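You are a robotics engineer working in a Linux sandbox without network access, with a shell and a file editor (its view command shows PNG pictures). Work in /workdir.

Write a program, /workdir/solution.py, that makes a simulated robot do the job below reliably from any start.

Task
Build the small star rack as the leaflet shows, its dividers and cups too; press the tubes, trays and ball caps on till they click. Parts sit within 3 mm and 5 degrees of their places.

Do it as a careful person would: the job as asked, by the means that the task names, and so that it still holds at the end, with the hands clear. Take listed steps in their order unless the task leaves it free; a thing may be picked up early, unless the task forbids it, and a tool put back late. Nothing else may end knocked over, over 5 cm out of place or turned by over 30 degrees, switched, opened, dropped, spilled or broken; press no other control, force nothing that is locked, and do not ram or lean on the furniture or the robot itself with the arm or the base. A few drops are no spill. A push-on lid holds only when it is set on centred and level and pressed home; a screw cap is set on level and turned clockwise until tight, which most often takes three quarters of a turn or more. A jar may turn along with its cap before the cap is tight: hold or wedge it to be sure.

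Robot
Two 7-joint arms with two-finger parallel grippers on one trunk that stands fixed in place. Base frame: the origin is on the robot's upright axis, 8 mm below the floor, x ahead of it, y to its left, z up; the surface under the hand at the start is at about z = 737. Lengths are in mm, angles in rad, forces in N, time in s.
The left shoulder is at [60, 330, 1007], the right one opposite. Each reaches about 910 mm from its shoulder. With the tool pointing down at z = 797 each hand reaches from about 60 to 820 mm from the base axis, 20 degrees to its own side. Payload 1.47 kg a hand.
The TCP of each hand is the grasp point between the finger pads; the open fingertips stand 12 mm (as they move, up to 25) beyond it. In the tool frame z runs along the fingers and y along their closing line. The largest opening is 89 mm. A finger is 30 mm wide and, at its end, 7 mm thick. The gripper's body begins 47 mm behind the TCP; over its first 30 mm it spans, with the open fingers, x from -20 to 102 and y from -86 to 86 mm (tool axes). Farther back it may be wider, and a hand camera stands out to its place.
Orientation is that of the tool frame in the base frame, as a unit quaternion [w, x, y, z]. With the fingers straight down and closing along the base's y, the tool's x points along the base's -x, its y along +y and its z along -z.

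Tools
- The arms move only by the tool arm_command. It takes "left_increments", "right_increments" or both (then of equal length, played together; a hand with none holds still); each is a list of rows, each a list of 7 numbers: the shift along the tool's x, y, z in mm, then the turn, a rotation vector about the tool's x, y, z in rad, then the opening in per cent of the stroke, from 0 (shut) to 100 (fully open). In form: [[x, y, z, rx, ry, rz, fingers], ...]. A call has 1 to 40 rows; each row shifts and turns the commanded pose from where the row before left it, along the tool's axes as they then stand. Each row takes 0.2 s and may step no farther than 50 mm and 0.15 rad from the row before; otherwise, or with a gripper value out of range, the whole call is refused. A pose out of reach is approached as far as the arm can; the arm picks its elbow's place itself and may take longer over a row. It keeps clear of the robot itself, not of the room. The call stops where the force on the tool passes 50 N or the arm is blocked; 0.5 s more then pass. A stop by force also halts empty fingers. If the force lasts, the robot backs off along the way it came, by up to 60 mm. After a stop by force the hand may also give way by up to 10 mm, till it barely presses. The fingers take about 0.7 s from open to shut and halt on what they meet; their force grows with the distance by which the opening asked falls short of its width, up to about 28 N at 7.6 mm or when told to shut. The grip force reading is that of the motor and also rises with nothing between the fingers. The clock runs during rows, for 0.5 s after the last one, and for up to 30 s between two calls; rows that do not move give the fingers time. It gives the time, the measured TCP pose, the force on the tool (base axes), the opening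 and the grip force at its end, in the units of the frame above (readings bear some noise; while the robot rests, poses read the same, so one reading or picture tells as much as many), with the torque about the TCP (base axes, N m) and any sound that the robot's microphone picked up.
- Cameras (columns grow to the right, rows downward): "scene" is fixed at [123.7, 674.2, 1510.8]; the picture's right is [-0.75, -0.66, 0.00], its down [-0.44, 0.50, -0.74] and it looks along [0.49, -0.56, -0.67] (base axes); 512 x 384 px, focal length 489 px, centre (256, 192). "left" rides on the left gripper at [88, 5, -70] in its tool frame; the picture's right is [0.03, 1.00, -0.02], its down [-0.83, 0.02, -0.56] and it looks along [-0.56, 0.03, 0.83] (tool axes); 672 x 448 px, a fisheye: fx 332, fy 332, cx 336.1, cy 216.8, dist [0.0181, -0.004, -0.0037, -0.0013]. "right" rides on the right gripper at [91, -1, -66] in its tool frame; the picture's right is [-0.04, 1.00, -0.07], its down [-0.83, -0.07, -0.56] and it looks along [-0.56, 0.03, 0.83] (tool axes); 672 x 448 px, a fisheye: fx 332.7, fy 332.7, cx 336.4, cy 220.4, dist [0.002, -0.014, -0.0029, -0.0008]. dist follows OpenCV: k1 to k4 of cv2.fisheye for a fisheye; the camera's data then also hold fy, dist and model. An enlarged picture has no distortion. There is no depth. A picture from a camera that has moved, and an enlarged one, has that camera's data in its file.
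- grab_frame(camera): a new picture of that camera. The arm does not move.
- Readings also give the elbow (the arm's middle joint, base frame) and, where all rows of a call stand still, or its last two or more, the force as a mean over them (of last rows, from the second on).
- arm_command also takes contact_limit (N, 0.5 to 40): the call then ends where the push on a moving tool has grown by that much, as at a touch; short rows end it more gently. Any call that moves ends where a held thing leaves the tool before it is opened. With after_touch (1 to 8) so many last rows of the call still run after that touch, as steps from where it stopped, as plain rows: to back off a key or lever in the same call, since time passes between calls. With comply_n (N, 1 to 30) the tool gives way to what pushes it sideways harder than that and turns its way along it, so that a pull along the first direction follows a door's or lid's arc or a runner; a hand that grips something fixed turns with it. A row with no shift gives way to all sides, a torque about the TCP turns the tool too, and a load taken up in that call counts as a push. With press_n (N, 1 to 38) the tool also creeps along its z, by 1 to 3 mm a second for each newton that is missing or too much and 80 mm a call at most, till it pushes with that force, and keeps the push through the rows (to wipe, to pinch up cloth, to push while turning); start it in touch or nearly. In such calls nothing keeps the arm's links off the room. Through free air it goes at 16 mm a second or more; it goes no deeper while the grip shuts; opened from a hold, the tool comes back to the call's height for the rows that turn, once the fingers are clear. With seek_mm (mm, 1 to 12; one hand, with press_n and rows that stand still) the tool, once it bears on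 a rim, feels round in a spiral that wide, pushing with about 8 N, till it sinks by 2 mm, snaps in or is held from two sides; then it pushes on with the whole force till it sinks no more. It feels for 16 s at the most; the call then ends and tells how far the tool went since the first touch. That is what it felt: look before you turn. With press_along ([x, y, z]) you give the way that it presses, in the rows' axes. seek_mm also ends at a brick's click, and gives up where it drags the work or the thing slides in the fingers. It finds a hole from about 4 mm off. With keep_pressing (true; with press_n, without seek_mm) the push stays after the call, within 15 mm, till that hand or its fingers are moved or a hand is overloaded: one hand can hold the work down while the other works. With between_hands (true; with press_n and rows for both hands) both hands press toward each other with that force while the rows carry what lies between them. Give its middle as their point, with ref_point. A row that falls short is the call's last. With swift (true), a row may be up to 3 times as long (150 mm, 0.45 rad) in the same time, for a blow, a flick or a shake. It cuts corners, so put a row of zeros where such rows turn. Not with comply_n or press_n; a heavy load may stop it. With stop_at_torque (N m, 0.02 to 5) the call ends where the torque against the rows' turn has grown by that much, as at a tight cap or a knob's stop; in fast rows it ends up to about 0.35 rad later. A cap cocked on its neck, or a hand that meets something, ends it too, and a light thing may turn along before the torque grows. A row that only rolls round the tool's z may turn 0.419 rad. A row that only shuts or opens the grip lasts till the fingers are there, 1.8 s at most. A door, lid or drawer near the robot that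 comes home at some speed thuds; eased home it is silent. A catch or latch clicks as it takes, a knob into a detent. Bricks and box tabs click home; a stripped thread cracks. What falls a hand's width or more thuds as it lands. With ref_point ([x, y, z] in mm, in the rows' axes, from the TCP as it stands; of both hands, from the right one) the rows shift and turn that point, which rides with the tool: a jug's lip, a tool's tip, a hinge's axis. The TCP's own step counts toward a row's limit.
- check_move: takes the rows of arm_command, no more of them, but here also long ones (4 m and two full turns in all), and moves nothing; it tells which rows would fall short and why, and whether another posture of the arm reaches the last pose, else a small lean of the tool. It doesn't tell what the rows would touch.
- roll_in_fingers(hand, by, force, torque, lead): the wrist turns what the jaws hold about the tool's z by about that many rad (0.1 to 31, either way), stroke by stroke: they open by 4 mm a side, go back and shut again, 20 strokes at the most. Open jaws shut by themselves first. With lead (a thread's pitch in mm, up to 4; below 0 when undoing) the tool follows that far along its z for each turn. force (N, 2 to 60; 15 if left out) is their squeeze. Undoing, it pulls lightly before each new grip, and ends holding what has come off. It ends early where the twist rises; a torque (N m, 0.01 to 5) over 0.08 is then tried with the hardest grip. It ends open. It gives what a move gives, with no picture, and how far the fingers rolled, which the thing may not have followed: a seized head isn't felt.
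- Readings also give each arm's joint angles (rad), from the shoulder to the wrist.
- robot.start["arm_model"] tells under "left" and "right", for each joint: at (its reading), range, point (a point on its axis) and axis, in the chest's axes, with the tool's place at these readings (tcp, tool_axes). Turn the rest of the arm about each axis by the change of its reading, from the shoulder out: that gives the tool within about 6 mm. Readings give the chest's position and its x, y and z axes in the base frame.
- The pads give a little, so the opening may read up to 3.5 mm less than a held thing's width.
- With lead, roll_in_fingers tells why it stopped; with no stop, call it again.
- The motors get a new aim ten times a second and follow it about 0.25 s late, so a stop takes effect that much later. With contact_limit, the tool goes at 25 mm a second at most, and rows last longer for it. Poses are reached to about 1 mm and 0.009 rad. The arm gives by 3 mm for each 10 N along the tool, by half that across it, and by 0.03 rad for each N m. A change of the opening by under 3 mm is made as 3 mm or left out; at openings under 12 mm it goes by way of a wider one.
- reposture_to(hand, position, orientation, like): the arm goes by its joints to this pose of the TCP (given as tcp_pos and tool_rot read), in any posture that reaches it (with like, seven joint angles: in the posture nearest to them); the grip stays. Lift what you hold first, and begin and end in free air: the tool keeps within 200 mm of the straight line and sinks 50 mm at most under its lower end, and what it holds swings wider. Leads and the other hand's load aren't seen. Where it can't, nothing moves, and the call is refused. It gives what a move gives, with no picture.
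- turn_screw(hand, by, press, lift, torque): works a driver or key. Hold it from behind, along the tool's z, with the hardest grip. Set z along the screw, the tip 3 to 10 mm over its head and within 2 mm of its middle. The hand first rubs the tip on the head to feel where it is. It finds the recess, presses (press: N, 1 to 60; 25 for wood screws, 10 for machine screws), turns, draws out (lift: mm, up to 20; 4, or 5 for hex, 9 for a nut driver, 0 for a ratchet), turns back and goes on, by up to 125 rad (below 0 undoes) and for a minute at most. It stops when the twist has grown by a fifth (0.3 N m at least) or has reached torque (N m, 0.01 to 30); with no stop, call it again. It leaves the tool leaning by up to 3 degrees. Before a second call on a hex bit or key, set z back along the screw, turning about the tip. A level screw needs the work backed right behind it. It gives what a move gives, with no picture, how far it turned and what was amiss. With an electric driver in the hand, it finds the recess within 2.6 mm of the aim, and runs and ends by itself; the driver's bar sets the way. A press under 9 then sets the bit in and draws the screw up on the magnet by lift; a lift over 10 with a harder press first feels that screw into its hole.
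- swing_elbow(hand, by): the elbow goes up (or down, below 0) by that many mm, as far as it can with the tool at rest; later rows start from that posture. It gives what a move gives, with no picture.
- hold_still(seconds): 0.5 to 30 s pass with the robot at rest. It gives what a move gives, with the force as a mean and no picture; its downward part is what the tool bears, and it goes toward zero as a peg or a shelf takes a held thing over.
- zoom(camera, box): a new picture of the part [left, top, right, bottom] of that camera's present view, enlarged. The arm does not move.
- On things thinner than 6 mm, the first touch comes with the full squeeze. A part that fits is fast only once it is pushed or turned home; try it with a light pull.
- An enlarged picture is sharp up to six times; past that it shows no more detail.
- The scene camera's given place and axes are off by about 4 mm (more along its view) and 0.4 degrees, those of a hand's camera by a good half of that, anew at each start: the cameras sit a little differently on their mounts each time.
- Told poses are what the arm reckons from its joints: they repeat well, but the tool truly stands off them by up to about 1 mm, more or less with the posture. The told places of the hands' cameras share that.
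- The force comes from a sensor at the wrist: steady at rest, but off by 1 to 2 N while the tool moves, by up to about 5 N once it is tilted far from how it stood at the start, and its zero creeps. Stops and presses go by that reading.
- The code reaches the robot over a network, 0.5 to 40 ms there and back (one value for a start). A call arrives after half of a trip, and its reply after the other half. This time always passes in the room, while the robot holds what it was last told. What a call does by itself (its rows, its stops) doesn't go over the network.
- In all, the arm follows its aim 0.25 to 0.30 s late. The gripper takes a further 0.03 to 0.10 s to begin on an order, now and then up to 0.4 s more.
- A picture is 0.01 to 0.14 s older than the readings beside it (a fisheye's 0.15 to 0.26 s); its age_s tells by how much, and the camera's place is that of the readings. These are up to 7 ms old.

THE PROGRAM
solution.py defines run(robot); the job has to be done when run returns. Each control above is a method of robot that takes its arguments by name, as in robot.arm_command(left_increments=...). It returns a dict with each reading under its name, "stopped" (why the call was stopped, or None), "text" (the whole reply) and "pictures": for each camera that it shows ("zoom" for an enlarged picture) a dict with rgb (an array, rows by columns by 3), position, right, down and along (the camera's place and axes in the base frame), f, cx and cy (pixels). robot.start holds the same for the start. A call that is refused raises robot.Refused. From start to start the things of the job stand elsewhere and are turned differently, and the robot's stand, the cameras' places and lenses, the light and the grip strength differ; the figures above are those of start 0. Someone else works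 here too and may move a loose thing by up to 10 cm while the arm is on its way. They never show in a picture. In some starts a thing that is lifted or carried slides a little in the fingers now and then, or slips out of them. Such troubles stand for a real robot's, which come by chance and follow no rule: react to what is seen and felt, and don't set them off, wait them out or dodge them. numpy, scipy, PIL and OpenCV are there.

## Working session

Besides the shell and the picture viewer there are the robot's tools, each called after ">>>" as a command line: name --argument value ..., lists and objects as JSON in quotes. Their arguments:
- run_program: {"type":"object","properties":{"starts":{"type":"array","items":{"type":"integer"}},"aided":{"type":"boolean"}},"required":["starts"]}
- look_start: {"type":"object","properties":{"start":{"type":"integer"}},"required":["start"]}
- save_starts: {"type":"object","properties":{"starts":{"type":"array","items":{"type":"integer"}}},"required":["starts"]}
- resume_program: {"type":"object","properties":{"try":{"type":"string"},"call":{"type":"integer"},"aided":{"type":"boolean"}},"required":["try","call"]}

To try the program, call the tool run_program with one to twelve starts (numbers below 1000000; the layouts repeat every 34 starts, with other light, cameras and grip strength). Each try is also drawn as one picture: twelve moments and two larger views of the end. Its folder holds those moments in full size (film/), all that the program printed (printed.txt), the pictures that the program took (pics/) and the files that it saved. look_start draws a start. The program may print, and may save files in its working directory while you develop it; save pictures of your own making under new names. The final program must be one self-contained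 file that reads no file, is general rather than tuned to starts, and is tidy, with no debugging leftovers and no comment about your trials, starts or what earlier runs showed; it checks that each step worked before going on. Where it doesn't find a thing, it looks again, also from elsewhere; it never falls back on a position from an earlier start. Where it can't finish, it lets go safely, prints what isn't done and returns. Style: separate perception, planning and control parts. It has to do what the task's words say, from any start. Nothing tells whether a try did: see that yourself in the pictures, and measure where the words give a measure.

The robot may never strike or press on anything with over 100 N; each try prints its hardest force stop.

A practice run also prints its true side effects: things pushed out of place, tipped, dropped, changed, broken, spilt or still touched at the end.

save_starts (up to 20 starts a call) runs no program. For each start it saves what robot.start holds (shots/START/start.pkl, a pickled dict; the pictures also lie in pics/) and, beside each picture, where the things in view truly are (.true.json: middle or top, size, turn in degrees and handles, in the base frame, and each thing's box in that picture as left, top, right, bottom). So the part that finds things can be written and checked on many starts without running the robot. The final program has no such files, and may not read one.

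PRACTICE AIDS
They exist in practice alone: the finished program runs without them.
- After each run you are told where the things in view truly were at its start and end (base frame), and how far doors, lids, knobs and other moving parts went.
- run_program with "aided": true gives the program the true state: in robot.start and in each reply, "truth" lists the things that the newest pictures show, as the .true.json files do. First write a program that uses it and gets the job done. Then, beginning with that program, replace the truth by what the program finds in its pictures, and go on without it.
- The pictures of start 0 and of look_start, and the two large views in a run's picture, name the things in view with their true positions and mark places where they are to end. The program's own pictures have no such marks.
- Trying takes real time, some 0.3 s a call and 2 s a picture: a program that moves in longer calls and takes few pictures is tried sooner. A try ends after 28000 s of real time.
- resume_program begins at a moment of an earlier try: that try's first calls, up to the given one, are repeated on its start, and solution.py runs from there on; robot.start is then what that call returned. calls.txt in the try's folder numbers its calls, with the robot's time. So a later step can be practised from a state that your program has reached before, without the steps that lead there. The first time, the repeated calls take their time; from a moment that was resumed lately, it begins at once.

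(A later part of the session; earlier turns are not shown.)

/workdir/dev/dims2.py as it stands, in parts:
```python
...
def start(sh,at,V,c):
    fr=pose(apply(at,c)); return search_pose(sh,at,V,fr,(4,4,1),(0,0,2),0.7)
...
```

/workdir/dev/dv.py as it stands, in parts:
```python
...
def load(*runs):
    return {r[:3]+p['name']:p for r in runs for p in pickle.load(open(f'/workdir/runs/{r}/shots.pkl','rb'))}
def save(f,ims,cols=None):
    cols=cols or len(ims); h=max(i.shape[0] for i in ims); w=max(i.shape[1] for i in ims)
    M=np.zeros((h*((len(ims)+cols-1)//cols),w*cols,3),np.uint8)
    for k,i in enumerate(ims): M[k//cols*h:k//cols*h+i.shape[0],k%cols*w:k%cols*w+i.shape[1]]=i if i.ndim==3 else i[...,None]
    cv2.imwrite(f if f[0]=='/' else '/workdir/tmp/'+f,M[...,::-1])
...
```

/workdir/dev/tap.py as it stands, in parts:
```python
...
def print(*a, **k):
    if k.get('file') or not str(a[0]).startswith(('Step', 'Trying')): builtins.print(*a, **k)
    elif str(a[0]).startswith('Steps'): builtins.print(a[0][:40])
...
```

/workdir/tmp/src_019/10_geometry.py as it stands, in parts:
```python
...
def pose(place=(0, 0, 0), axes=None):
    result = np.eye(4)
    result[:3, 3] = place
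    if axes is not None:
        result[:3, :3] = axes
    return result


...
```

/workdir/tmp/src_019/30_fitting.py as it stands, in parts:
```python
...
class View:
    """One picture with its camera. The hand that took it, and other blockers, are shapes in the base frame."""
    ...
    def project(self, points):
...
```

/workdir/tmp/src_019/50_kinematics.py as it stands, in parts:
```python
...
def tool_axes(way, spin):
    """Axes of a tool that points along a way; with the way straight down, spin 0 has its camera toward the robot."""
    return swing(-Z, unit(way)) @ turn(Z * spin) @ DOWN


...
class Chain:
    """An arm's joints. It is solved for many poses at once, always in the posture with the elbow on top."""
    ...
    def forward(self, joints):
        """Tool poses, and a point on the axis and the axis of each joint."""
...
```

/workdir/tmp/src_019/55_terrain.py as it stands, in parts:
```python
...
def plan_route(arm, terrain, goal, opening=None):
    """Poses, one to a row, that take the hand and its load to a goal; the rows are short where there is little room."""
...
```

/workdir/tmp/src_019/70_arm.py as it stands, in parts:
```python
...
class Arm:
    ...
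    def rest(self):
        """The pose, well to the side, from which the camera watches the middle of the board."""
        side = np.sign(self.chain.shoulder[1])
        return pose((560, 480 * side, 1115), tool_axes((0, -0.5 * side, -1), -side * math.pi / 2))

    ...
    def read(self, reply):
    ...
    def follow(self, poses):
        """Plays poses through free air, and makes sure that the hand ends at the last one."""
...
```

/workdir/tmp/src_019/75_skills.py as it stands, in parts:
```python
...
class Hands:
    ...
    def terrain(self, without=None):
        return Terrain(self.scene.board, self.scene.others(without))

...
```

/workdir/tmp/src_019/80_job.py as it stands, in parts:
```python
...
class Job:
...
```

```bash
cd /workdir; W=200 ./lg 19 7 640 945 | grep -v "   F \|settle\|rack f" | cut -c1-190 | head -70
```

```text
 644.0 #518 feel r 4.0 left 0.0 off [0.3 0 0.5] r[0.2 -0.1 0.2] F [-0.2 0.2 0.3]
 646.9 #519 feel r 4.0 left 0.0 off [0.2 -0.6 1.4] r[0.2 0.1 0.2] F [0.2 -0.1 2.8]
 649.6 #521 FINISH
 649.6 #523 register True s0.67 [3 -0.5 -0.4]
 649.6 #523 seated purple divider f93 s0.72 n515 off [-0.1 0.4 0.2] r[0 1.1 -0.]
 649.6 #523 == STEP 9 white cap cpu 56
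 649.6 #523 pick? white cap [334 -231 747.] left grasp 2 w21 lean 0 slant -0.00 cost 0.9
 662.4 #529 refit white cap f94 False s0.66 [334.1 -231 734.8] tilt 0 moved [0 0 0.] r[0 0 0.]
 662.4 #529 RECOVER the white cap does not lie as it seemed to
 662.4 #529 == STEP 9 white cap cpu 57
 662.4 #530 CHECK left hand would fall short: row 5, 6, 7 (row 5: the arm would meet the other arm; short by 6.0 mm and 0.017 rad; no clear posture reaches the last pose from here; it does w
 670.9 #534 CHECK left hand would fall short: row 21, 22 (row 21: the arm would meet the other arm; short by 8.0 mm and 0.017 rad; no clear posture reaches the last pose from here; it does w
 670.9 #534 RECOVER the left arm can't get to where it should go
 670.9 #534 == STEP 9 white cap cpu 57
 674.6 #537 find f95 white cap [335 -233 747.] t0 missing {}
 674.6 #537 pick? white cap [335 -233 747.] left grasp 2 w21 lean 0 slant 0.00 cost 0.9
 685.7 #542 refit white cap f96 False s0.64 [335.2 -232.9 734.5] tilt 0 moved [0 0 0.] r[0 0 0.]
 685.7 #542 RECOVER the white cap does not lie as it seemed to
 685.7 #542 == STEP 9 white cap cpu 60
 699.2 #547 reposture_to {'hand': 'left', 'position': [561.8, 479.1, 1115.8], 'orientation': [np.float64(0.16100716497826584), np.float64(0.6900307070497107), np.float64(0.687030573540799), 
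 706.9 #552 find f97 white cap [335 -232 747.] t0 missing {}
 706.9 #552 pick? white cap [335 -232 747.] left grasp 2 w21 lean 0 slant -0.00 cost 0.6
 711.2 #556 refit white cap f98 False s0.61 [335.4 -232 734.5] tilt 0 moved [0 0 0.] r[0 0 0.]
 711.2 #556 RECOVER the white cap does not lie as it seemed to
 711.2 #556 == STEP 9 white cap cpu 62
 713.9 #559 find f99 white cap [336 -232 747.] t0 missing {}
 713.9 #559 pick? white cap [336 -232 747.] left grasp 2 w21 lean 0 slant -0.00 cost 0.6
 718.2 #563 refit white cap f100 False s0.61 [335.5 -232.4 734.5] tilt 0 moved [0 0 0.] r[0 0 0.]
 718.2 #563 RECOVER the white cap does not lie as it seemed to
 718.2 #563 == STEP 9 white cap cpu 64
 720.9 #566 find f101 white cap [332 -234 744.] t83 missing {}
 726.3 #570 refit white cap f102 True s0.94 [473.7 38.2 750.4] tilt 83 moved [0.7 -0.6 -0.9] r[0 0 -0.5]
 726.3 #570 pick? white cap [463 32 752.] left grasp 6 w21 lean 41 slant 0.00 cost 3.1
 752.5 #580 refit white cap f103 True s0.95 [473.2 38.1 750.3] tilt 83 moved [-0.4 -0.1 -0.2] r[0 0 0.1]
 752.5 #580 pick? white cap [462 32 752.] left grasp 6 w21 lean 41 slant 0.00 cost 2.8
 757.8 #582 feel l 5.0 left 0.0 off [-0.7 -0.7 0.2] r[0.2 0 -0.2] F [0.4 -0.1 0.9]
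 761.5 #586 held cap f104 s0.90 n132 moved [-0.5 0 1.] r[3.7 -1.6 3.3]
 761.5 #586 SEAT
 777.5 #594 held cap f106 s0.90 n130 moved [0.8 -0.1 -0.8] r[1.9 1.7 1.7]
 783.7 #600 feel l 4.0 left 0.0 off [0 0.1 -0.2] r[-0.5 0.1 0.2] F [-0.2 -0.3 0.2]
 784.6 #601 feel l 4.0 left 0.0 off [-0.2 -0.1 0.1] r[-0.5 0.1 0.2] F [-0.3 0 0.]
 787.1 #603 FINISH
 787.1 #603 PRESS
 799.0 #607 reposture_to {'hand': 'left', 'position': [561.1, 480.2, 1114.3], 'orientation': [np.float64(0.16298736896833843), np.float64(0.6889466087066577), np.float64(0.6869467636886413),
 807.2 #613 feel l 3.0 left 8.4 off [0.7 1.1 8.3] r[0.1 0 0.3] F [-0.2 0 1.1]
 807.2 #613 F [-0.2 0 1.1] [496.9 -27.9 1056.7]
 808.7 #614 F [0.2 -0.5 12.] [496.9 -27.9 1056.3]
 810.3 #615 F [0 -0.5 21.7] [496.9 -27.8 1055.9]
 811.6 #616 HEARD snap
 814.5 #618 == STEP 9 white cap cpu 69
 824.1 #625 refit white cap f108 True s0.97 [375.1 -521.9 750.7] tilt 83 moved [1.4 1.3 -0.] r[0 0 -3.6]
 824.1 #625 pick? white cap [386 -528 752.] right grasp 11 w21 lean 27 slant 0.00 cost 3.7
 828.0 #629 refit white cap f109 True s0.88 [374.7 -521.8 750.8] tilt 83 moved [-0.4 0.1 0.1] r[0 0 0.]
 828.0 #629 pick? white cap [386 -528 752.] right grasp 11 w21 lean 27 slant 0.00 cost 3.5
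 833.2 #631 feel r 5.0 left 0.0 off [-0.4 0 0.2] r[-0.1 -0.2 -0.] F [-0.1 -0.2 0.4]
 836.9 #635 held cap f110 s0.85 n96 moved [-0.4 0.2 0.3] r[1.5 1.7 2.2]
 836.9 #635 SEAT
 842.8 #639 held cap f112 s0.43 n28 moved [-2.6 -0.1 -1.3] r[-0.4 -1.8 1.6]
 847.6 #643 feel r 4.0 left 6.0 off [-0.5 -0.6 5.9] r[-0.2 -0.1 0.1] F [-0.6 -0.2 0.6]
 848.9 #646 held cap f114 s0.45 n32 moved [-11 0 12.9] r[-1.1 -1 -1.7]
 851.9 #650 held cap f116 s0.31 n32 moved [0 -0.1 -0.7] r[6 -1 7.1]
 851.9 #650 RECOVER the white cap is askew in the hand
 851.9 #650 SET_DOWN
 870.0 #657 held cap f117 s0.45 n46 moved [-0.9 -0.2 1.] r[9.6 0.9 11.]
 876.2 #659 feel r 4.0 left 0.0 off [0.1 0.1 -0.4] r[0.3 -0.1 0.2] F [0.2 0.5 0.6]
 878.4 #660 feel r 2.5 left 0.0 off [0.3 0 0.3] r[0.2 -0.2 0.] F [0.4 0.4 0.9]
 879.5 #661 HEARD thud
 882.1 #662 == STEP 9 white cap cpu 74
 882.1 #662 pick? white cap [395 45 750.] right grasp 2 w21 lean 0 slant -0.00 cost 0.3
 894.6 #666 reposture_to {'hand': 'right', 'position': [559.2, -479.3, 1115.5], 'orientation': [np.float64(0.1620073715031089), np.float64(-0.68803130613666), np.float64(0.6890313516397657),
```

```bash
cd /workdir; cat dev/fv.py; export OMP_NUM_THREADS=1; python dev/fv.py 19:7 94 94r 110z 112z 112zr 114z
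```

```text
exec(open('/workdir/dev/dv.py').read())
# usage: fv.py RUN:START k... ; overlays of logged fits
ims=[]; r=None
for a in sys.argv[1:]:
    if ':' in a: r=a; continue
    raw=a.endswith('r'); last=a.rstrip('r').endswith('z'); k=int(a.rstrip('rz'))
    for f in fits(r,ks=[k]):
        for v in f['views'][-1:] if last else f['views']:
            items=[(SHAPES[f['kind']],f['at'])] if 'kind' in f else [(SHAPES[p[1]],p[2]) for p in f['parts']+f['new']]
            im=overlay(v,[] if raw else items,1,most=900)
            if im.shape[0]>448: im=cv2.resize(im,None,fx=448/im.shape[0],fy=448/im.shape[0],interpolation=cv2.INTER_AREA)
            cv2.putText(im,'%s f%d %s'%(r,k,f['tag']),(5,15),0,.5,(255,255,255)); ims.append(im)
save('a.png',ims,min(len(ims),2 if max(i.shape[1] for i in ims)>500 else 3))
```

View /workdir/tmp/a.png

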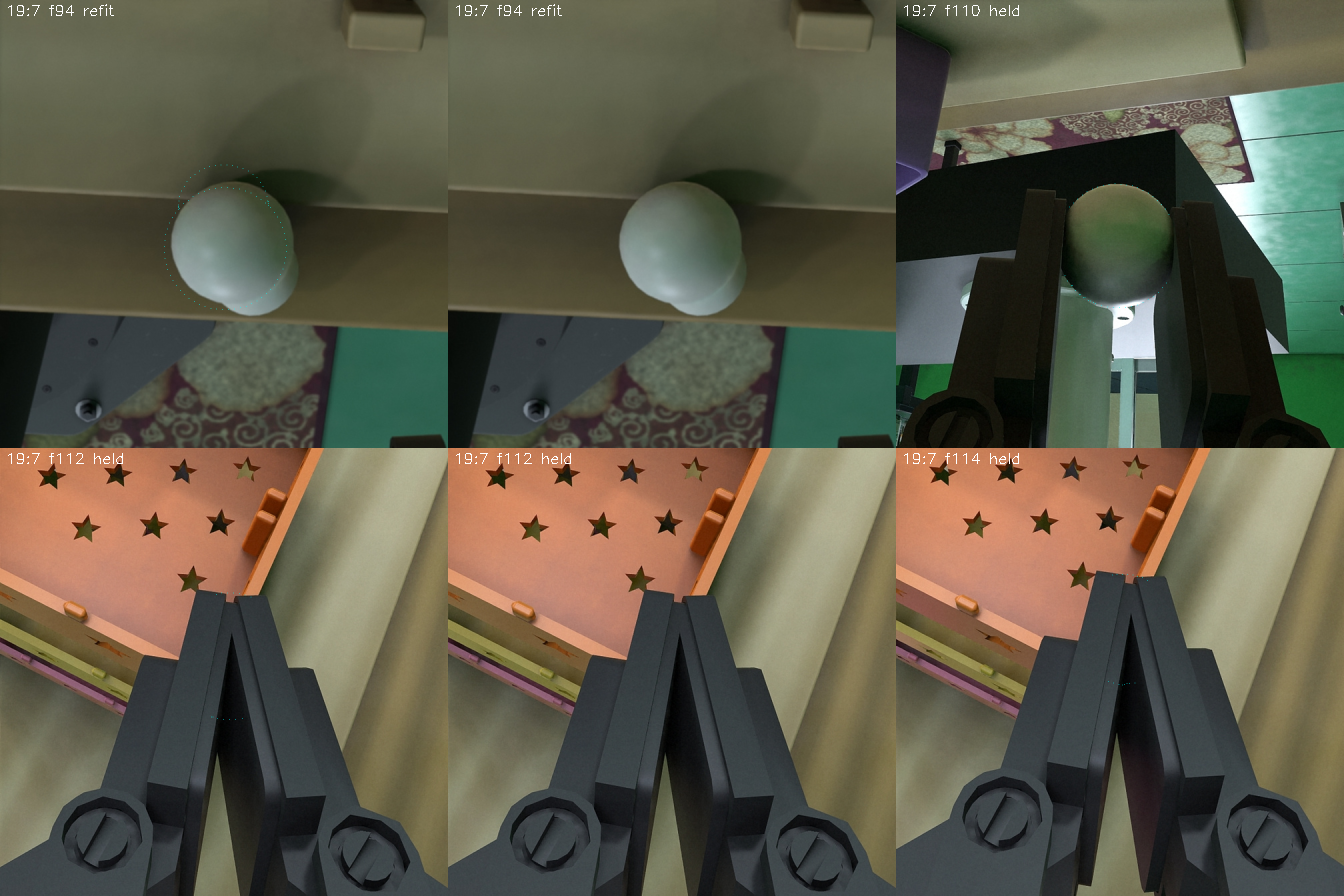

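```bash
cd /workdir; ./lg 19 7 830 853 all | grep -v "rack f" | cut -c1-150; ./lg 19 7 876 1100 | grep -v "   F \|settle\|rack f\|STEP\|feel\| F \[" | cut -c1-150 | head -40; sed -n '632,640p' runs/019_start7/calls.txt | cut -c1-200; cd runs/019_start7; python -c "
import cv2,numpy as np
ims=[cv2.imread('v%04d.jpg'%n) for n in (634,638)]
cv2.imwrite('/workdir/tmp/a.png',np.hstack(ims))"
```

```text
 833.2 #631 feel r 5.0 left 0.0 off [-0.4 0 0.2] r[-0.1 -0.2 -0.] F [-0.1 -0.2 0.4]
 834.2 #632 opening 0 -> 19.9 F [-0.1 -0.2 0.5]
 836.9 #633 go r 10 [389.9 -530.3 854.4] tilt 26 spin 152 err [-0.7 -0.1 0.4] r[-0.1 -0.2 -0.] q3 -0.3
 836.9 #635 held cap f110 s0.85 n96 moved [-0.4 0.2 0.3] r[1.5 1.7 2.2]
 836.9 #635 SEAT
 842.8 #637 go r 24 [599.8 -236.1 1052.6] tilt 54 spin -73 err [-0.6 0.4 0.3] r[0.3 0 0.2] q3 0.2
 842.8 #639 held cap f112 s0.43 n28 moved [-2.6 -0.1 -1.3] r[-0.4 -1.8 1.6]
 845.7 #642 settle 3 [-0.1 0.1 1.2] r[-0.2 -0.1 0.1]
 847.6 #643 feel r 4.0 left 6.0 off [-0.5 -0.6 5.9] r[-0.2 -0.1 0.1] F [-0.6 -0.2 0.6]
 848.9 #644 go r 3 [600.3 -234.9 1054.3] tilt 56 spin -72 err [-0.7 -0.3 0.5] r[0.2 0.1 -0.] q3 0.2
 848.9 #646 held cap f114 s0.45 n32 moved [-11 0 12.9] r[-1.1 -1 -1.7]
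 851.9 #648 go r 9 [597.2 -240.3 1070.4] tilt 57 spin -87 err [0.3 0.1 0.2] r[-0.1 0.1 -0.2] q3 0.2
 851.9 #650 held cap f116 s0.31 n32 moved [0 -0.1 -0.7] r[6 -1 7.1]
 851.9 #650 RECOVER the white cap is askew in the hand
 851.9 #650 SET_DOWN
 879.5 #661 HEARD thud
 882.1 #662 pick? white cap [395 45 750.] right grasp 2 w21 lean 0 slant -0.00 cost 0.3
 894.6 #666 reposture_to {'hand': 'right', 'position': [559.2, -479.3, 1115.5], 'orientation': [np.float64(0.1620073715031089), np.float64(-0.68803130
 902.6 #673 refit white cap f118 False s0.19 [395.3 44.9 737.8] tilt 0 moved [0 0 0.] r[0 0 0.]
 902.6 #673 RECOVER the white cap does not lie as it seemed to
 906.6 #676 find f119 white cap [352 232 744.] t82 missing {}
 906.6 #677 CHECK right hand would fall short: row 7, 8 (row 7: the arm would meet the other arm; short by 16.0 mm and 0.0 rad; no clear posture reach
 912.6 #679 CHECK right hand would fall short: row 21, 22 (row 21: the arm would meet the other arm; short by 9.0 mm and 0.017 rad; no clear posture r
 912.6 #679 RECOVER the right arm can't get to where it should go
 918.0 #684 refit white cap f120 False s0.31 [364.2 230.5 742.8] tilt 83 moved [0 0 0.] r[0 0 0.]
 918.0 #684 RECOVER the white cap does not lie as it seemed to
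 920.5 #687 find f121 white cap [392 165 752.] t83 missing {}
 924.7 #691 refit white cap f122 True s0.97 [634.8 164.2 750.7] tilt 83 moved [-0.5 0.2 -0.2] r[0 0 0.5]
 924.7 #691 pick? white cap [625 171 752.] left grasp 8 w21 lean 25 slant 0.00 cost 5.6
 930.1 #695 refit white cap f123 True s0.97 [634.8 164.6 749.2] tilt 82 moved [0 0.5 -1.5] r[0.6 0.8 0.3]
 930.1 #695 pick? white cap [625 172 751.] left grasp 8 w21 lean 24 slant 0.00 cost 5.1
 939.2 #701 held cap f124 s0.88 n208 moved [-1.5 -0.2 0.2] r[-0.6 -1.1 -0.]
 939.2 #701 SEAT
 942.9 #703 HEARD thud
 942.9 #703 STOP stopped in row 14 (left hand): the held thing left the tool; the commanded pose is now the measured one
 942.9 #703 RECOVER the white cap is not in the left hand
 954.2 #707 reposture_to {'hand': 'left', 'position': [560.6, 481.2, 1115.0], 'orientation': [np.float64(0.16298736896833843), np.float64(0.6869467636
 960.0 #710 find f125 white cap [666 113 752.] t82 missing {}
 966.5 #715 refit white cap f126 False s0.43 [319.5 -237.2 742.8] tilt 83 moved [0 0 0.] r[0 0 0.]
 966.5 #715 STUDY
 984.5 #726 tumbled f127 white [332 -231.8 752.4] white cap [332 -233 750.] t46 s0.86
 984.5 #726 RECOVER the white cap does not lie as it seemed to
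 990.7 #730 refit white cap f128 True s0.94 [323.7 -235.6 740.6] tilt 47 moved [0.5 0.5 -0.4] r[0 0.1 -1.3]
 990.7 #730 pick? white cap [332 -233 749.] left grasp 5 w21 lean 13 slant -0.00 cost 1.7
 994.7 #734 refit white cap f129 True s0.97 [323.5 -235.9 740.6] tilt 47 moved [-0.2 -0.3 -0.] r[0 0 0.2]
 994.7 #734 pick? white cap [332 -233 749.] left grasp 5 w21 lean 13 slant -0.00 cost 1.5
1003.6 #740 held cap f130 s0.85 n142 moved [-0.4 -0.2 1.7] r[-0.6 -1 -0.4]
1003.6 #740 SEAT
1007.5 #744 held cap f132 s0.92 n138 moved [0.7 0 -0.9] r[0.4 1.4 0.]
1017.7 #754 FINISH
1017.7 #754 PRESS
1040.2 #766 HEARD snap
1047.0 #772 refit white cap f134 False s0.20 [390.2 153.2 750.8] tilt 83 moved [0 0 0.] r[0 0 0.]
1047.0 #772 RECOVER the white cap does not lie as it seemed to
1049.4 #775 find f135 white cap [331 137 744.] t83 missing {}
632 834.2 s arm_command
633 836.9 s arm_command
634 837.0 s grab_frame
635 837.0 s zoom
636 837.2 s check_move
637 842.8 s arm_command
638 842.8 s grab_frame
639 842.8 s zoom
640 844.2 s arm_command
```

View /workdir/tmp/a.png

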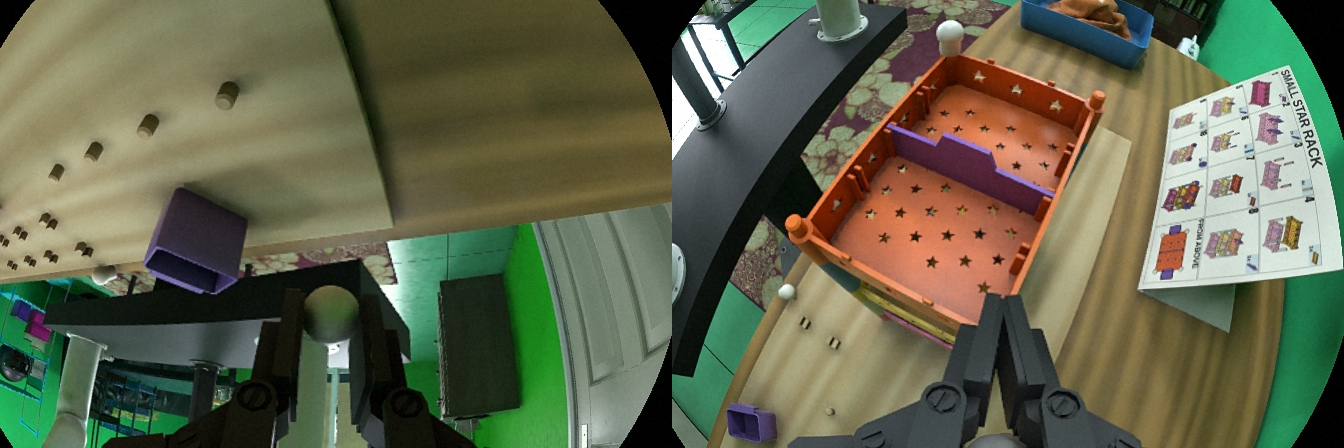

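```bash
cd /workdir; for s in 3 4 5 9 10; do echo "--- $s"; grep -E "RECOVER|CHECK|refit.*False|tumbled|thud|STOP|FORGOT" runs/019_start$s/log.txt | sed -E 's/ +/ /g; s/\[ /[/g; s/ moved.*//; s/hand would fall short: row [0-9, ]*\(row [0-9]*://; s/; short by.*//; s/#[0-9]+ //; s/white cap/cap/g; s/does not lie as it seemed to/NOTLIE/' | awk '{t=$1; $1=""; if ($0!=p && $0!=pp && $0!=ppp) print t $0; ppp=pp; pp=p; p=$0}' | cut -c1-100 | head -24; done
```

```text
--- 3
692.2 refit cap f92 False s0.44 [337.6 -229.3 729.6] tilt 0
692.2 RECOVER the cap NOTLIE
940.6 CHECK left the arm would meet the other arm
950.4 RECOVER the left arm can't get to where it should go
954.6 RECOVER no hand can get at the cap
--- 4
720.1 CHECK left the arm would meet the other arm
726.8 RECOVER the left arm can't get to where it should go
741.5 STOP stopped in row 3 (right hand): the arm was blocked (forearm on something outside); the co
741.5 RECOVER the right arm was stopped on its way
813.2 CHECK left the arm would meet the other arm
813.2 RECOVER the left arm can't get to where it should go
842.7 RECOVER the cap is not in the right hand
900.6 STOP stopped in row 15 (right hand): the arm was blocked (forearm on something outside); the c
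900.6 RECOVER the right arm met something on its way to the cap
--- 5
97.7 tumbled f3 purple [536.3 50. 769.1] None
123.4 tumbled f4 purple [318.8 103.3 751.9] purple divider [335. 147. 763.] t0 s0.85
135.2 RECOVER no hand can get at the cap
743.8 refit cap f90 False s0.66 [305.9 -144.6 736.4] tilt 0
743.8 RECOVER the cap NOTLIE
766.7 refit cap f92 False s0.59 [307.6 -144.6 736. ] tilt 0
773.7 refit cap f94 False s0.59 [307.8 -144.5 736. ] tilt 0
1035.0 refit cap f119 False s0.26 [293.7 -152.1 747.5] tilt 83
1052.5 refit cap f122 False s0.42 [293.4 -151.1 746. ] tilt 83
1067.4 refit cap f125 False s0.43 [293.7 -152.2 745.9] tilt 83
1082.2 refit cap f128 False s0.50 [293.6 -152.6 746.8] tilt 83
1096.2 refit cap f131 False s0.46 [293.6 -152.5 746.8] tilt 83
1102.6 refit cap f133 False s0.60 [307.6 -144.6 736. ] tilt 0
1108.6 refit cap f135 False s0.58 [308.2 -144.9 736. ] tilt 0
1122.7 refit cap f138 False s0.41 [293.9 -152.3 746.2] tilt 83
1137.0 refit cap f141 False s0.50 [293.8 -152.5 746.6] tilt 83
1143.6 refit cap f143 False s0.61 [308.3 -145. 736. ] tilt 0
--- 9
830.8 CHECK right the arm would meet the other arm
837.2 RECOVER the right arm can't get to where it should go
--- 10
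499.7 STOP stopped in row 9 (left hand): the held thing left the tool; the commanded pose is now the
499.7 RECOVER the purple divider is not in the left hand
837.8 STOP stopped in row 7 (right hand): the held thing left the tool; the commanded pose is now th
837.8 RECOVER the cap is not in the right hand
943.7 refit cap f141 False s0.47 [396.4 183.3 751.4] tilt 83
943.7 RECOVER the cap NOTLIE
1045.8 RECOVER the cap does not go into its place
1068.0 refit cap f165 False s0.32 [403.3 193.6 743. ] tilt 0
1124.0 HEARD thud
1163.4 tumbled f177 white [469.2 -115.5 1016. ] None
1163.4 RECOVER the cap did not stay in its place
```

```bash
cd /workdir; ./lg 19 4 719 748 all | grep -v "rack f\|STEP" | cut -c1-130; ./lg 19 4 826 903 all | grep -v "rack f\|STEP" | cut -c1-130; grep site runs/019_start4/log.txt | cut -c1-200; cat src/50_kinematics.py | sed -n 1,101p
```

```text
 720.1 #569 go l 4 [482.3 -64 1048.1] tilt 0 spin 175 err [0.3 0.1 -0.5] r[-0.1 0.1 -0.] q3 0.5
 720.1 #569 FINISH
 720.1 #571 register True s0.92 [1.2 -0.7 -0.5]
 720.1 #571 seated purple divider f98 s0.91 n534 off [-0.1 0.5 -0.] r[-0.1 0.8 0.]
 720.1 #571 SEARCH
 720.1 #572 CHECK left hand would fall short: row 11, 12, 13, 14 (row 11: the arm would meet the other arm; short by 41.0 mm and 0
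 725.5 #573 go l 17 [560.2 480.9 1114.] tilt 26 spin -89 err [0.2 0.9 -1.] r[0.1 0.2 0.1] q3 -0.2
 726.8 #574 opening 88.8 -> 88.8 F [0.5 0 0.3]
 726.8 #575 CHECK left hand would fall short: row 20, 21, 22, 23 (row 20: the arm would meet the other arm; short by 19.0 mm and 0
 726.8 #575 RECOVER the left arm can't get to where it should go
 726.8 #575 SEARCH
 734.0 #578 go r 22 [276.6 188.3 875.4] tilt 12 spin 179 err [-1.9 -0.3 0.2] r[0.1 0 -0.2] q3 0.8
 734.0 #580 refit white cap f99 True s0.92 [308.8 199 749.] tilt 83 moved [-2.3 -0.6 -0.8] r[0 0 0.2]
 734.0 #580 pick? white cap [318 190 751.] right grasp 8 w21 lean 25 slant 0.00 cost 3.5
 741.5 #584 STOP stopped in row 3 (right hand): the arm was blocked (forearm on something outside); the commanded pose is now the 
 741.5 #584 RECOVER the right arm was stopped on its way
 741.5 #584 SEARCH
 741.5 #584 pick? white cap [318 190 751.] left grasp 11 w21 lean 27 slant 0.00 cost 4.6
 835.2 #648 go r 13 [285.4 -380.7 852.7] tilt 36 spin -123 err [0.2 0.6 0.4] r[0 0 0.2] q3 0.8
 835.2 #650 refit white cap f107 True s0.89 [291.7 -379.7 749.5] tilt 83 moved [-0.7 -0.5 0.2] r[0 0 -0.1]
 835.2 #650 pick? white cap [280 -385 751.] right grasp 23 w26 lean 36 slant -0.06 cost 6.7
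 836.5 #651 go r 1 [284.8 -382.4 853.1] tilt 36 spin -124 err [0.3 -0.6 0.8] r[0.1 -0.1 -0.3] q3 0.8
 840.6 #652 feel r 5.0 left 0.0 off [0.8 0.3 1.1] r[0 -0.1 0.1] F [-0.3 1 0.5]
 841.8 #653 opening 0 -> 20.3 F [-0.1 0.8 0.9]
 842.7 #654 opening 35.48131212160007 -> 35.2 F [-0.1 0.8 0.6]
 842.7 #654 RECOVER the white cap is not in the right hand
 846.2 #656 go r 9 [286 -380.9 852.3] tilt 36 spin -123 err [1.5 0.9 1.] r[0 -0.1 0.1] q3 0.8
 846.2 #656 SEARCH
 849.4 #658 go r 11 [282.1 -398.8 998.2] tilt 13 spin -90 err [1.1 0 0.8] r[0.1 0.3 -0.1] q3 -0.1
 849.4 #659 find f108 white cap [282 -382 752.] t83 missing {}
 849.4 #659 SEARCH
 855.7 #661 go r 19 [318.7 130.1 875.] tilt 12 spin -179 err [0.1 0.3 -0.3] r[0.1 0.1 0.2] q3 1.7
 860.5 #662 go r 20 [560 -480.1 1115.] tilt 26 spin 89 err [0 -0.1 0.] r[-0.2 0.1 -0.2] q3 0.7
 865.4 #664 go r 20 [318.1 129.5 875.8] tilt 13 spin 180 err [-0.5 -0.3 0.5] r[-0.1 -0.1 -0.] q3 1.7
 865.4 #666 refit white cap f109 True s0.93 [349 139.3 749.6] tilt 83 moved [-1.8 -1.2 -0.4] r[0 0 1.7]
 865.4 #666 pick? white cap [359 131 751.] None
 865.4 #666 RELAY white cap
 865.4 #666 pick? white cap [359 131 751.] right grasp 9 w21 lean 13 slant 0.00 cost 2.7
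 876.5 #668 go r 22 [359.4 131 850.8] tilt 13 spin -39 err [0.3 0.1 -0.1] r[0 0.1 -0.3] q3 2.3
 884.7 #669 go r 37 [560.7 -479.7 1114.7] tilt 26 spin 90 err [0.7 0.3 -0.3] r[0.2 -0.2 0.3] q3 1.0
 886.6 #670 reposture_to {'hand': 'right', 'position': [560.7, -479.7, 1114.7], 'orientation': [np.float64(-0.16398679959392767), 
 887.8 #671 opening 88.8 -> 88.8 F [0.2 0.2 0.5]
 895.9 #673 go r 36 [358.8 130.9 850.5] tilt 13 spin -39 err [-0.3 0 -0.4] r[0.1 0.2 -0.2] q3 0.6
 895.9 #675 refit white cap f110 True s0.90 [349.4 139.5 749.3] tilt 83 moved [0.4 0.2 -0.3] r[-0.1 -0.1 0.2]
 895.9 #675 pick? white cap [359 132 751.] right grasp 9 w21 lean 13 slant 0.00 cost 2.7
 897.2 #676 go r 1 [358.9 130.9 850.7] tilt 12 spin -39 err [-0.7 -0.3 -0.2] r[-0.3 0.1 0.2] q3 0.6
 900.6 #677 STOP stopped in row 15 (right hand): the arm was blocked (forearm on something outside); the commanded pose is now the
 900.6 #677 feel r 5.0 left 36.9 off [8.3 12.4 33.7] r[1.8 -2.3 0.5] F [0.3 1.2 3.4]
 900.6 #677 RECOVER the right arm met something on its way to the white cap
  36.3 #27 site [477.1 -65.1 742.2] r[ 0.  -0.  85.3] from [536.9 -94.5 738.4] r[  -3.5    0.1 -173.1] board [ 421.5 -100.7  742.2] r[ 0.  -0.  -4.7]
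# ======================================================================================
# PLANNING: what an arm can reach
# ======================================================================================

DOWN = np.diag([-1.0, 1.0, -1.0])
JOINT_GIVE = np.array([0.6, 0.6, 1.15, 1.15, 1.15, 1.45, 1.45]) * 1e-6  # rad for each N mm


def tool_axes(way, spin):
    """Axes of a tool that points along a way; with the way straight down, spin 0 has its camera toward the robot."""
    return swing(-Z, unit(way)) @ turn(Z * spin) @ DOWN


def spin_of(tool):
    return yaw_of(swing(tool[:3, 2], -Z) @ tool[:3, :3] @ DOWN)


def many_turns(axis, angles):
    cross = np.cross(np.eye(3), axis)
    return np.eye(3) + np.sin(angles)[:, None, None] * cross + (1 - np.cos(angles))[:, None, None] * (cross @ cross)


class Chain:
    """An arm's joints. It is solved for many poses at once, always in the posture with the elbow on top."""

    def __init__(self, start, side):
        model = start["arm_model"][side]
        chest = pose(start["chest position"], np.transpose(start["chest axes"]))
        self.points = apply(chest, model["point"])
        self.axes = unit(np.array(model["axis"]) @ chest[:3, :3].T)
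        self.zero, self.limits = np.array(model["at"]), np.array(model["range"])
        self.tool = chest @ pose(model["tcp"], np.transpose(model["tool_axes"]))
        self.shoulder = self.points[0]
        self.span = length(self.points[3] - self.points[1]) + length(self.points[4] - self.points[3])
        self.handed = -np.sign(self.axes[0, 2])

    def forward(self, joints):
        """Tool poses, and a point on the axis and the axis of each joint."""
        motion = np.tile(np.eye(4), (len(joints), 1, 1))
        points, axes = np.empty((2, len(joints), 7, 3))
        for k, (point, axis) in enumerate(zip(self.points, self.axes)):
            points[:, k], axes[:, k] = motion[:, :3, :3] @ point + motion[:, :3, 3], motion[:, :3, :3] @ axis
            step = np.tile(np.eye(4), (len(joints), 1, 1))
            step[:, :3, :3] = many_turns(axis, joints[:, k] - self.zero[k])
            step[:, :3, 3] = point - step[:, :3, :3] @ point
            motion = motion @ step
        return motion @ self.tool, points, axes

    def bearing(self, tools):
        """Direction from the shoulder to the flange, seen from above."""
        way = tools[..., :3, 3] - 150 * tools[..., :3, 2] - self.shoulder
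        return np.arctan2(way[..., 1], way[..., 0])

    def solve(self, tools):
        """Joint angles for tool poses, and by how much (about in mm) they miss them."""
        joints = np.tile([0, 0.3, 0, 1.8, 0, 1.2, 0], (len(tools), 1))
        joints[:, 0] = -self.handed * self.bearing(tools)
        free = np.array([1, 1, 0, 1, 1, 1, 1])
        for round_ in range(24):
            reached, points, axes = self.forward(joints)
            if round_ < 2:
                across, along = (np.sum(tools[:, :3, 0] * reached[:, :3, k], 1) for k in (1, 0))
                joints[:, 6] += np.arctan2(across, along) * np.sum(axes[:, 6] * reached[:, :3, 2], 1)
                continue
            twist = Rotation.from_matrix(tools[:, :3, :3] @ reached[:, :3, :3].transpose(0, 2, 1)).as_rotvec()
            miss = np.hstack([tools[:, :3, 3] - reached[:, :3, 3], 250 * twist])
            slopes = np.concatenate([np.cross(axes, reached[:, None, :3, 3] - points), 250 * axes], 2) * free[:, None]
            normal = slopes @ slopes.transpose(0, 2, 1) + 15.0 ** 2 * np.eye(7)
            change = np.linalg.solve(normal, slopes @ miss[..., None])[..., 0]
            joints += change / np.maximum(np.abs(change).max(1, keepdims=True) / 0.4, 1)
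            joints[:, 3] = np.maximum(joints[:, 3], 0.5)
        joints[:, 6] = wrap(joints[:, 6])
        return joints, length(miss)

    def strain(self, tools, counted=7):
        """For each tool pose a cost that is infinite out of reach, points along the wrist and the forearm, and the joints."""
        joints, miss = self.solve(tools)
        points = self.forward(joints)[1]
        stretch = length(points[:, 4] - self.shoulder) / self.span
        room = np.minimum(joints - self.limits[:, 0], self.limits[:, 1] - joints)[:, :counted].min(1)
        cost = (np.maximum(stretch - 0.86, 0) / 0.08) ** 2 + (np.maximum(0.42 - stretch, 0) / 0.05) ** 2
        cost += (np.maximum(0.6 - room, 0) / 0.35) ** 2 + (joints[:, 4] / 1.2) ** 2 + (np.maximum(joints[:, 5] - 1.9, 0) / 0.4) ** 2
        cost += (np.maximum(0.55 - joints[:, 5], 0) / 0.25) ** 2
        cost[(miss > 1) | (stretch > 0.98) | (room < 0.12) | (joints[:, 5] < 0.15) | (np.abs(joints[:, 4]) > 2)] = np.inf
        wrist, elbow = points[:, 4], points[:, 3]
        knuckle = tools[:, :3, 3] - 245 * tools[:, :3, 2]
        return cost, np.stack([knuckle, wrist] + [wrist + share * (elbow - wrist) for share in (0.25, 0.5, 0.75)], 1), joints

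    def give(self, joints, force):
        """The shift and the turn by which the tool gives way to a force on it."""
        tool, points, axes = (result[0] for result in self.forward(joints[None]))
        slopes = np.hstack([np.cross(axes, tool[:3, 3] - points), axes])
        along = tool[:3, 2] * (tool[:3, 2] @ force)
        return (JOINT_GIVE * (slopes[:, :3] @ force)) @ slopes + np.r_[0.15 * force + 0.2 * along, 0, 0, 0]

    def winding(self, tool, last_joint):
        """The tool's spin, counted so that it changes without a jump over the last joint's whole range."""
        guess = self.bearing(tool) + self.handed * last_joint + math.pi
        return guess + wrap(spin_of(tool) - guess)
```

```bash
cd /workdir; cat > tmp/armlook.py <<'E'

def _run(robot):
    job = Job(robot); h = job.hands; L, R = h.arms
    out = []
    def shot(tag):
        for cam in ('scene', 'left', 'right'):
            r = robot.grab_frame(camera=cam)
            out.append((tag, cam, r['pictures'][cam], r['left_joint angles'], r['right_joint angles']))
    for a, b, s in ((L, R, 1), (R, L, -1)):
        h.rest(L); h.rest(R); L.busy = R.busy = True
        a.follow(plan_route(a, h.terrain(), pose((370, 60 * s, 860), tool_axes(-Z, s * 2.0))))
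        b.follow(plan_route(b, h.terrain(), pose((680, -230 * s, 1130), tool_axes((-0.75, 0.65 * s, -0.55), math.atan2(-0.65 * s, 0.75) + math.pi))))
        shot(s)
    pickle.dump((out, {k: robot.start[k] for k in ('arm_model', 'chest position', 'chest axes')}), open('arm.pkl', 'wb'))
E
./mk tmp/armlook.py; sed -n 1,40p dev/dv.py | cut -c1-200
```

```text
"""dev helper: loads src parts into one namespace"""
import glob,pickle,json,sys,time,os
for _f in sorted(glob.glob('/workdir/src/*.py')): exec(compile(open(_f).read(),_f,'exec'))
np.set_printoptions(precision=2,suppress=True,linewidth=170)
def load(*runs):
    return {r[:3]+p['name']:p for r in runs for p in pickle.load(open(f'/workdir/runs/{r}/shots.pkl','rb'))}
def save(f,ims,cols=None):
    cols=cols or len(ims); h=max(i.shape[0] for i in ims); w=max(i.shape[1] for i in ims)
    M=np.zeros((h*((len(ims)+cols-1)//cols),w*cols,3),np.uint8)
    for k,i in enumerate(ims): M[k//cols*h:k//cols*h+i.shape[0],k%cols*w:k%cols*w+i.shape[1]]=i if i.ndim==3 else i[...,None]
    cv2.imwrite(f if f[0]=='/' else '/workdir/tmp/'+f,M[...,::-1])
def overlay(view,items,s=1,crop=None,most=1500):
    im=cv2.resize(view.rgb,None,fx=s,fy=s,interpolation=cv2.INTER_CUBIC); allp=[]
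    for k,(sh,at) in enumerate(items):
        p,t=visible_edges(sh,at,view,most)
        if len(p)==0: continue
        u=(view.project(apply(at,p))+0.5)*s-0.5; allp.append(u)
        for q in np.round(u).astype(int): im[q[1],q[0]]=[(0,255,255),(255,255,255),(0,255,0)][0]
    if crop and allp:
        u=np.vstack(allp); lo=np.maximum(u.min(0)-crop,0).astype(int); hi=(u.max(0)+crop).astype(int); im=im[lo[1]:hi[1],lo[0]:hi[0]]
    return im
def fitdims(make,P,free,obs,iters=8,reaches=None,percam=(0.3,0.03),handeye=True,posesig=None,verbose=True):
    """obs: list of dict(at=pose, views=[View]); fits the dims, the poses, a common hand-eye change and small per-view changes"""
    P=dict(P); reaches=reaches or [2,1.5,1,1,0.7,0.5,0.4,0.4,0.3,0.3]
    views=[v for o in obs for v in o['views']]; nv=len(views); nd=len(free); no=len(obs); n=nd+6*no+6+6*nv
    HE=np.zeros(6); PV=np.zeros((nv,6)); base=[v.camera.copy() for v in views]; P0=dict(P)
    for reach in reaches:
        N=np.zeros((n,n)); g=np.zeros(n); res=[]; j=0
        for io,o in enumerate(obs):
            at=o['at']; mk=o.get('make',make); sh=mk(P); alt=[mk({**P,k:P[k]+1e-4}) for k in free]
            for v in o['views']:
                eye=apply(inverse(at),v.eye); p,t=sh.outline(eye)
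                ok=v.holds(v.project(apply(at,p)),6)&(length(np.cross(unit(p-eye),t))>0.3); idx=np.flatnonzero(ok); idx=idx[~sh.hides(p[idx],eye)]; idx=idx[~v.blockers.hides(apply(at,p[idx]),v.eye,1.0
                if len(idx)>5:
                    W=apply(at,p[idx]); off,w,sl=edge_terms(v,W,t[idx]@at[:3,:3].T,reach)
                    J=np.zeros((len(idx),n))
                    for k,a in enumerate(alt):
                        q=a.outline(eye)[0]
                        if len(q)==len(p): J[:,k]=(sl*((q[idx]-p[idx])@at[:3,:3].T)).sum(1)*1e4
                    J[:,nd+6*io:nd+6*io+6]=(sl[:,None]@Freedom(at,[1]*3,[1]*3).slopes(W))[:,0]
```

>>> run_program --starts '[0]'

```text
start 0: the program ran to its end; ended at 24 s after 4 calls; force stops 0; side effects: none; picture: runs/020_start0/film.png
truly, at the start (base frame, mm): pink star tray middle [632.0, -16.0, 775.0], turned 99.0 degrees; purple divider middle [446.0, 55.0, 767.0], turned -179.0 degrees; purple divider middle [411.0, 37.0, 767.0], turned -155.0 degrees; purple divider middle [489.0, -103.0, 767.0], turned -177.0 degrees; purple divider middle [431.0, -96.0, 767.0], turned 166.0 degrees; purple hanging cup middle [410.0, 310.0, 768.0], turned 56.0 degrees; purple hanging cup middle [405.0, -267.0, 768.0], turned -1.0 degrees; yellow star tray middle [703.0, -328.0, 772.0], turned 130.0 degrees; orange star tray middle [611.0, 231.0, 775.0], turned 0.0 degrees; white tube middle [554.0, -310.0, 780.0], turned -96.0 degrees; white tube middle [484.0, 195.0, 780.0], turned -15.0 degrees; white tube middle [467.0, 297.0, 780.0], turned -154.0 degrees; white tube middle [517.0, -236.0, 780.0], turned -20.0 degrees; blue tube middle [453.0, 251.0, 780.0], turned 70.0 degrees; blue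 tube middle [523.0, -289.0, 780.0], turned 96.0 degrees; blue tube middle [489.0, 165.0, 780.0], turned -101.0 degrees
truly, at the end (base frame, mm): pink star tray middle [632.0, -16.0, 775.0], turned 99.0 degrees; purple divider middle [446.0, 55.0, 767.0], turned -179.0 degrees; purple divider middle [411.0, 37.0, 767.0], turned -155.0 degrees; purple divider middle [489.0, -103.0, 767.0], turned -177.0 degrees; purple divider middle [431.0, -96.0, 767.0], turned 166.0 degrees; purple hanging cup middle [410.0, 310.0, 768.0], turned 56.0 degrees; purple hanging cup middle [405.0, -267.0, 768.0], turned -1.0 degrees; yellow star tray middle [703.0, -328.0, 772.0], turned 130.0 degrees; orange star tray middle [611.0, 231.0, 775.0], turned 0.0 degrees; white tube middle [554.0, -310.0, 780.0], turned -96.0 degrees; white tube middle [484.0, 195.0, 780.0], turned -15.0 degrees; white tube middle [467.0, 297.0, 780.0], turned -154.0 degrees; white tube middle [517.0, -236.0, 780.0], turned -20.0 degrees; blue tube middle [453.0, 251.0, 780.0], turned 70.0 degrees; blue tube middle [523.0, -289.0, 780.0], turned 96.0 degrees; blue tube middle [489.0, 165.0, 780.0], turned -101.0 degrees
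<run_path>.Trouble: the right arm has no way to where it should go
wall 15 sim 24 cpu 1 calls 4
```

```bash
cd /workdir; python - <<'E'
s=open('tmp/armlook.py').read()
a=s.index("        b.follow(plan_route(b"); b=s.index("        shot(s)")
s=s[:a]+"""        g = pose((520, -230 * s, 1130), tool_axes((-0.5, 0.8 * s, -0.7), math.atan2(0.8 * s, -0.5)))
        x, y, z, w = Rotation.from_matrix(g[:3, :3]).as_quat()
        b.read(robot.reposture_to(hand=b.side, position=g[:3, 3].tolist(), orientation=[w, x, y, z])); b.aim = b.at
"""+s[b:].replace("shot(s)","shot(s); break")
s=s.replace("(370, 60 * s, 860)","(290, 50 * s, 880)")
open('tmp/armlook.py','w').write(s)
E
./mk tmp/armlook.py
```

```text
(no output)
```

>>> run_program --starts '[0]'

```text
start 0: the program ran to its end; ended at 25 s after 6 calls; force stops 0; side effects: none; picture: runs/021_start0/film.png
truly, at the start (base frame, mm): pink star tray middle [632.0, -16.0, 775.0], turned 99.0 degrees; purple divider middle [446.0, 55.0, 767.0], turned -179.0 degrees; purple divider middle [411.0, 37.0, 767.0], turned -155.0 degrees; purple divider middle [489.0, -103.0, 767.0], turned -177.0 degrees; purple divider middle [431.0, -96.0, 767.0], turned 166.0 degrees; purple hanging cup middle [410.0, 310.0, 768.0], turned 56.0 degrees; purple hanging cup middle [405.0, -267.0, 768.0], turned -1.0 degrees; yellow star tray middle [703.0, -328.0, 772.0], turned 130.0 degrees; orange star tray middle [611.0, 231.0, 775.0], turned 0.0 degrees; white tube middle [554.0, -310.0, 780.0], turned -96.0 degrees; white tube middle [484.0, 195.0, 780.0], turned -15.0 degrees; white tube middle [467.0, 297.0, 780.0], turned -154.0 degrees; white tube middle [517.0, -236.0, 780.0], turned -20.0 degrees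; blue tube middle [453.0, 251.0, 780.0], turned 70.0 degrees; blue tube middle [523.0, -289.0, 780.0], turned 96.0 degrees; blue tube middle [489.0, 165.0, 780.0], turned -101.0 degrees
truly, at the end (base frame, mm): pink star tray middle [632.0, -16.0, 775.0], turned 99.0 degrees; purple divider middle [446.0, 55.0, 767.0], turned -179.0 degrees; purple divider middle [411.0, 37.0, 767.0], turned -155.0 degrees; purple divider middle [489.0, -103.0, 767.0], turned -177.0 degrees; purple divider middle [431.0, -96.0, 767.0], turned 166.0 degrees; purple hanging cup middle [410.0, 310.0, 768.0], turned 56.0 degrees; purple hanging cup middle [405.0, -267.0, 768.0], turned -1.0 degrees; yellow star tray middle [703.0, -328.0, 772.0], turned 130.0 degrees; orange star tray middle [611.0, 231.0, 775.0], turned 0.0 degrees; white tube middle [554.0, -310.0, 780.0], turned -96.0 degrees; white tube middle [484.0, 195.0, 780.0], turned -15.0 degrees; white tube middle [467.0, 297.0, 780.0], turned -154.0 degrees; white tube middle [517.0, -236.0, 780.0], turned -20.0 degrees; blue tube middle [453.0, 251.0, 780.0], turned 70.0 degrees; blue tube middle [523.0, -289.0, 780.0], turned 96.0 degrees; blue tube middle [489.0, 165.0, 780.0], turned -101.0 degrees
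KeyError: 'left_joint angles'
wall 16 sim 25 cpu 1 calls 6
```

```bash
cd /workdir; cat > dev/t_arm.py <<'E'
exec(open('/workdir/dev/dv.py').read())
out,model=pickle.load(open('/workdir/runs/021_start0/arm.pkl','rb'))
ims=[]
for tag,cam,pic,ql,qr in out:
    if cam=='left': continue
    v=View(pic); s=1.4 if cam=='scene' else 1.2; im=cv2.resize(v.rgb,None,fx=s,fy=s)
    for side,q in (('left',ql),):
        c=Chain(model,side); t,p,a=[r[0] for r in c.forward(np.array([q]))]
        if cam=='scene': print(q); print(p); print(a)
        for k in range(3,7):
            for d in (0,50,100,-50,-100) if k in (3,5) else (0,):
                u=v.project(p[k]+a[k]*d)*s; cv2.circle(im,tuple(int(x) for x in u),3,(255,0,0) if d>0 else (0,0,255) if d<0 else (0,255,0),-1)
    ims.append(im)
save('a.png',ims)
E
python dev/t_arm.py
```

```text
Traceback (most recent call last):
  File "/workdir/dev/t_arm.py", line 2, in <module>
    out,model=pickle.load(open('/workdir/runs/021_start0/arm.pkl','rb'))
                          ~~~~^^^^^^^^^^^^^^^^^^^^^^^^^^^^^^^^^^^^^^^^^
FileNotFoundError: [Errno 2] No such file or directory: '/workdir/runs/021_start0/arm.pkl'
```

View /workdir/tmp/a.png

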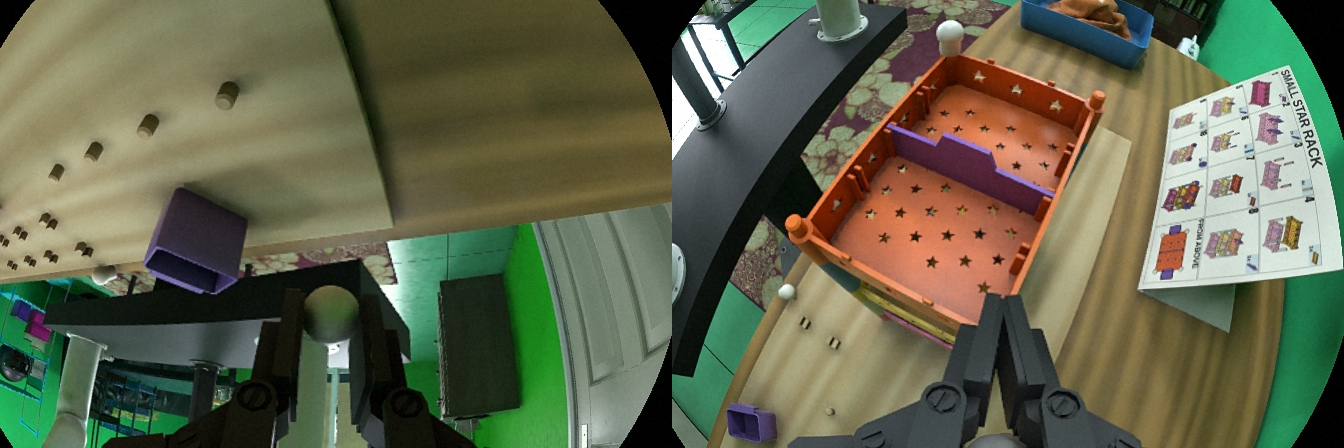

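```bash
cd /workdir; sed -i "s/r\['left_joint angles'\], r\['right_joint angles'\]/L.joints, R.joints/" tmp/armlook.py; sed -i 's/021_start0/022_start0/' dev/t_arm.py; ./mk tmp/armlook.py
```

```text
(no output)
```

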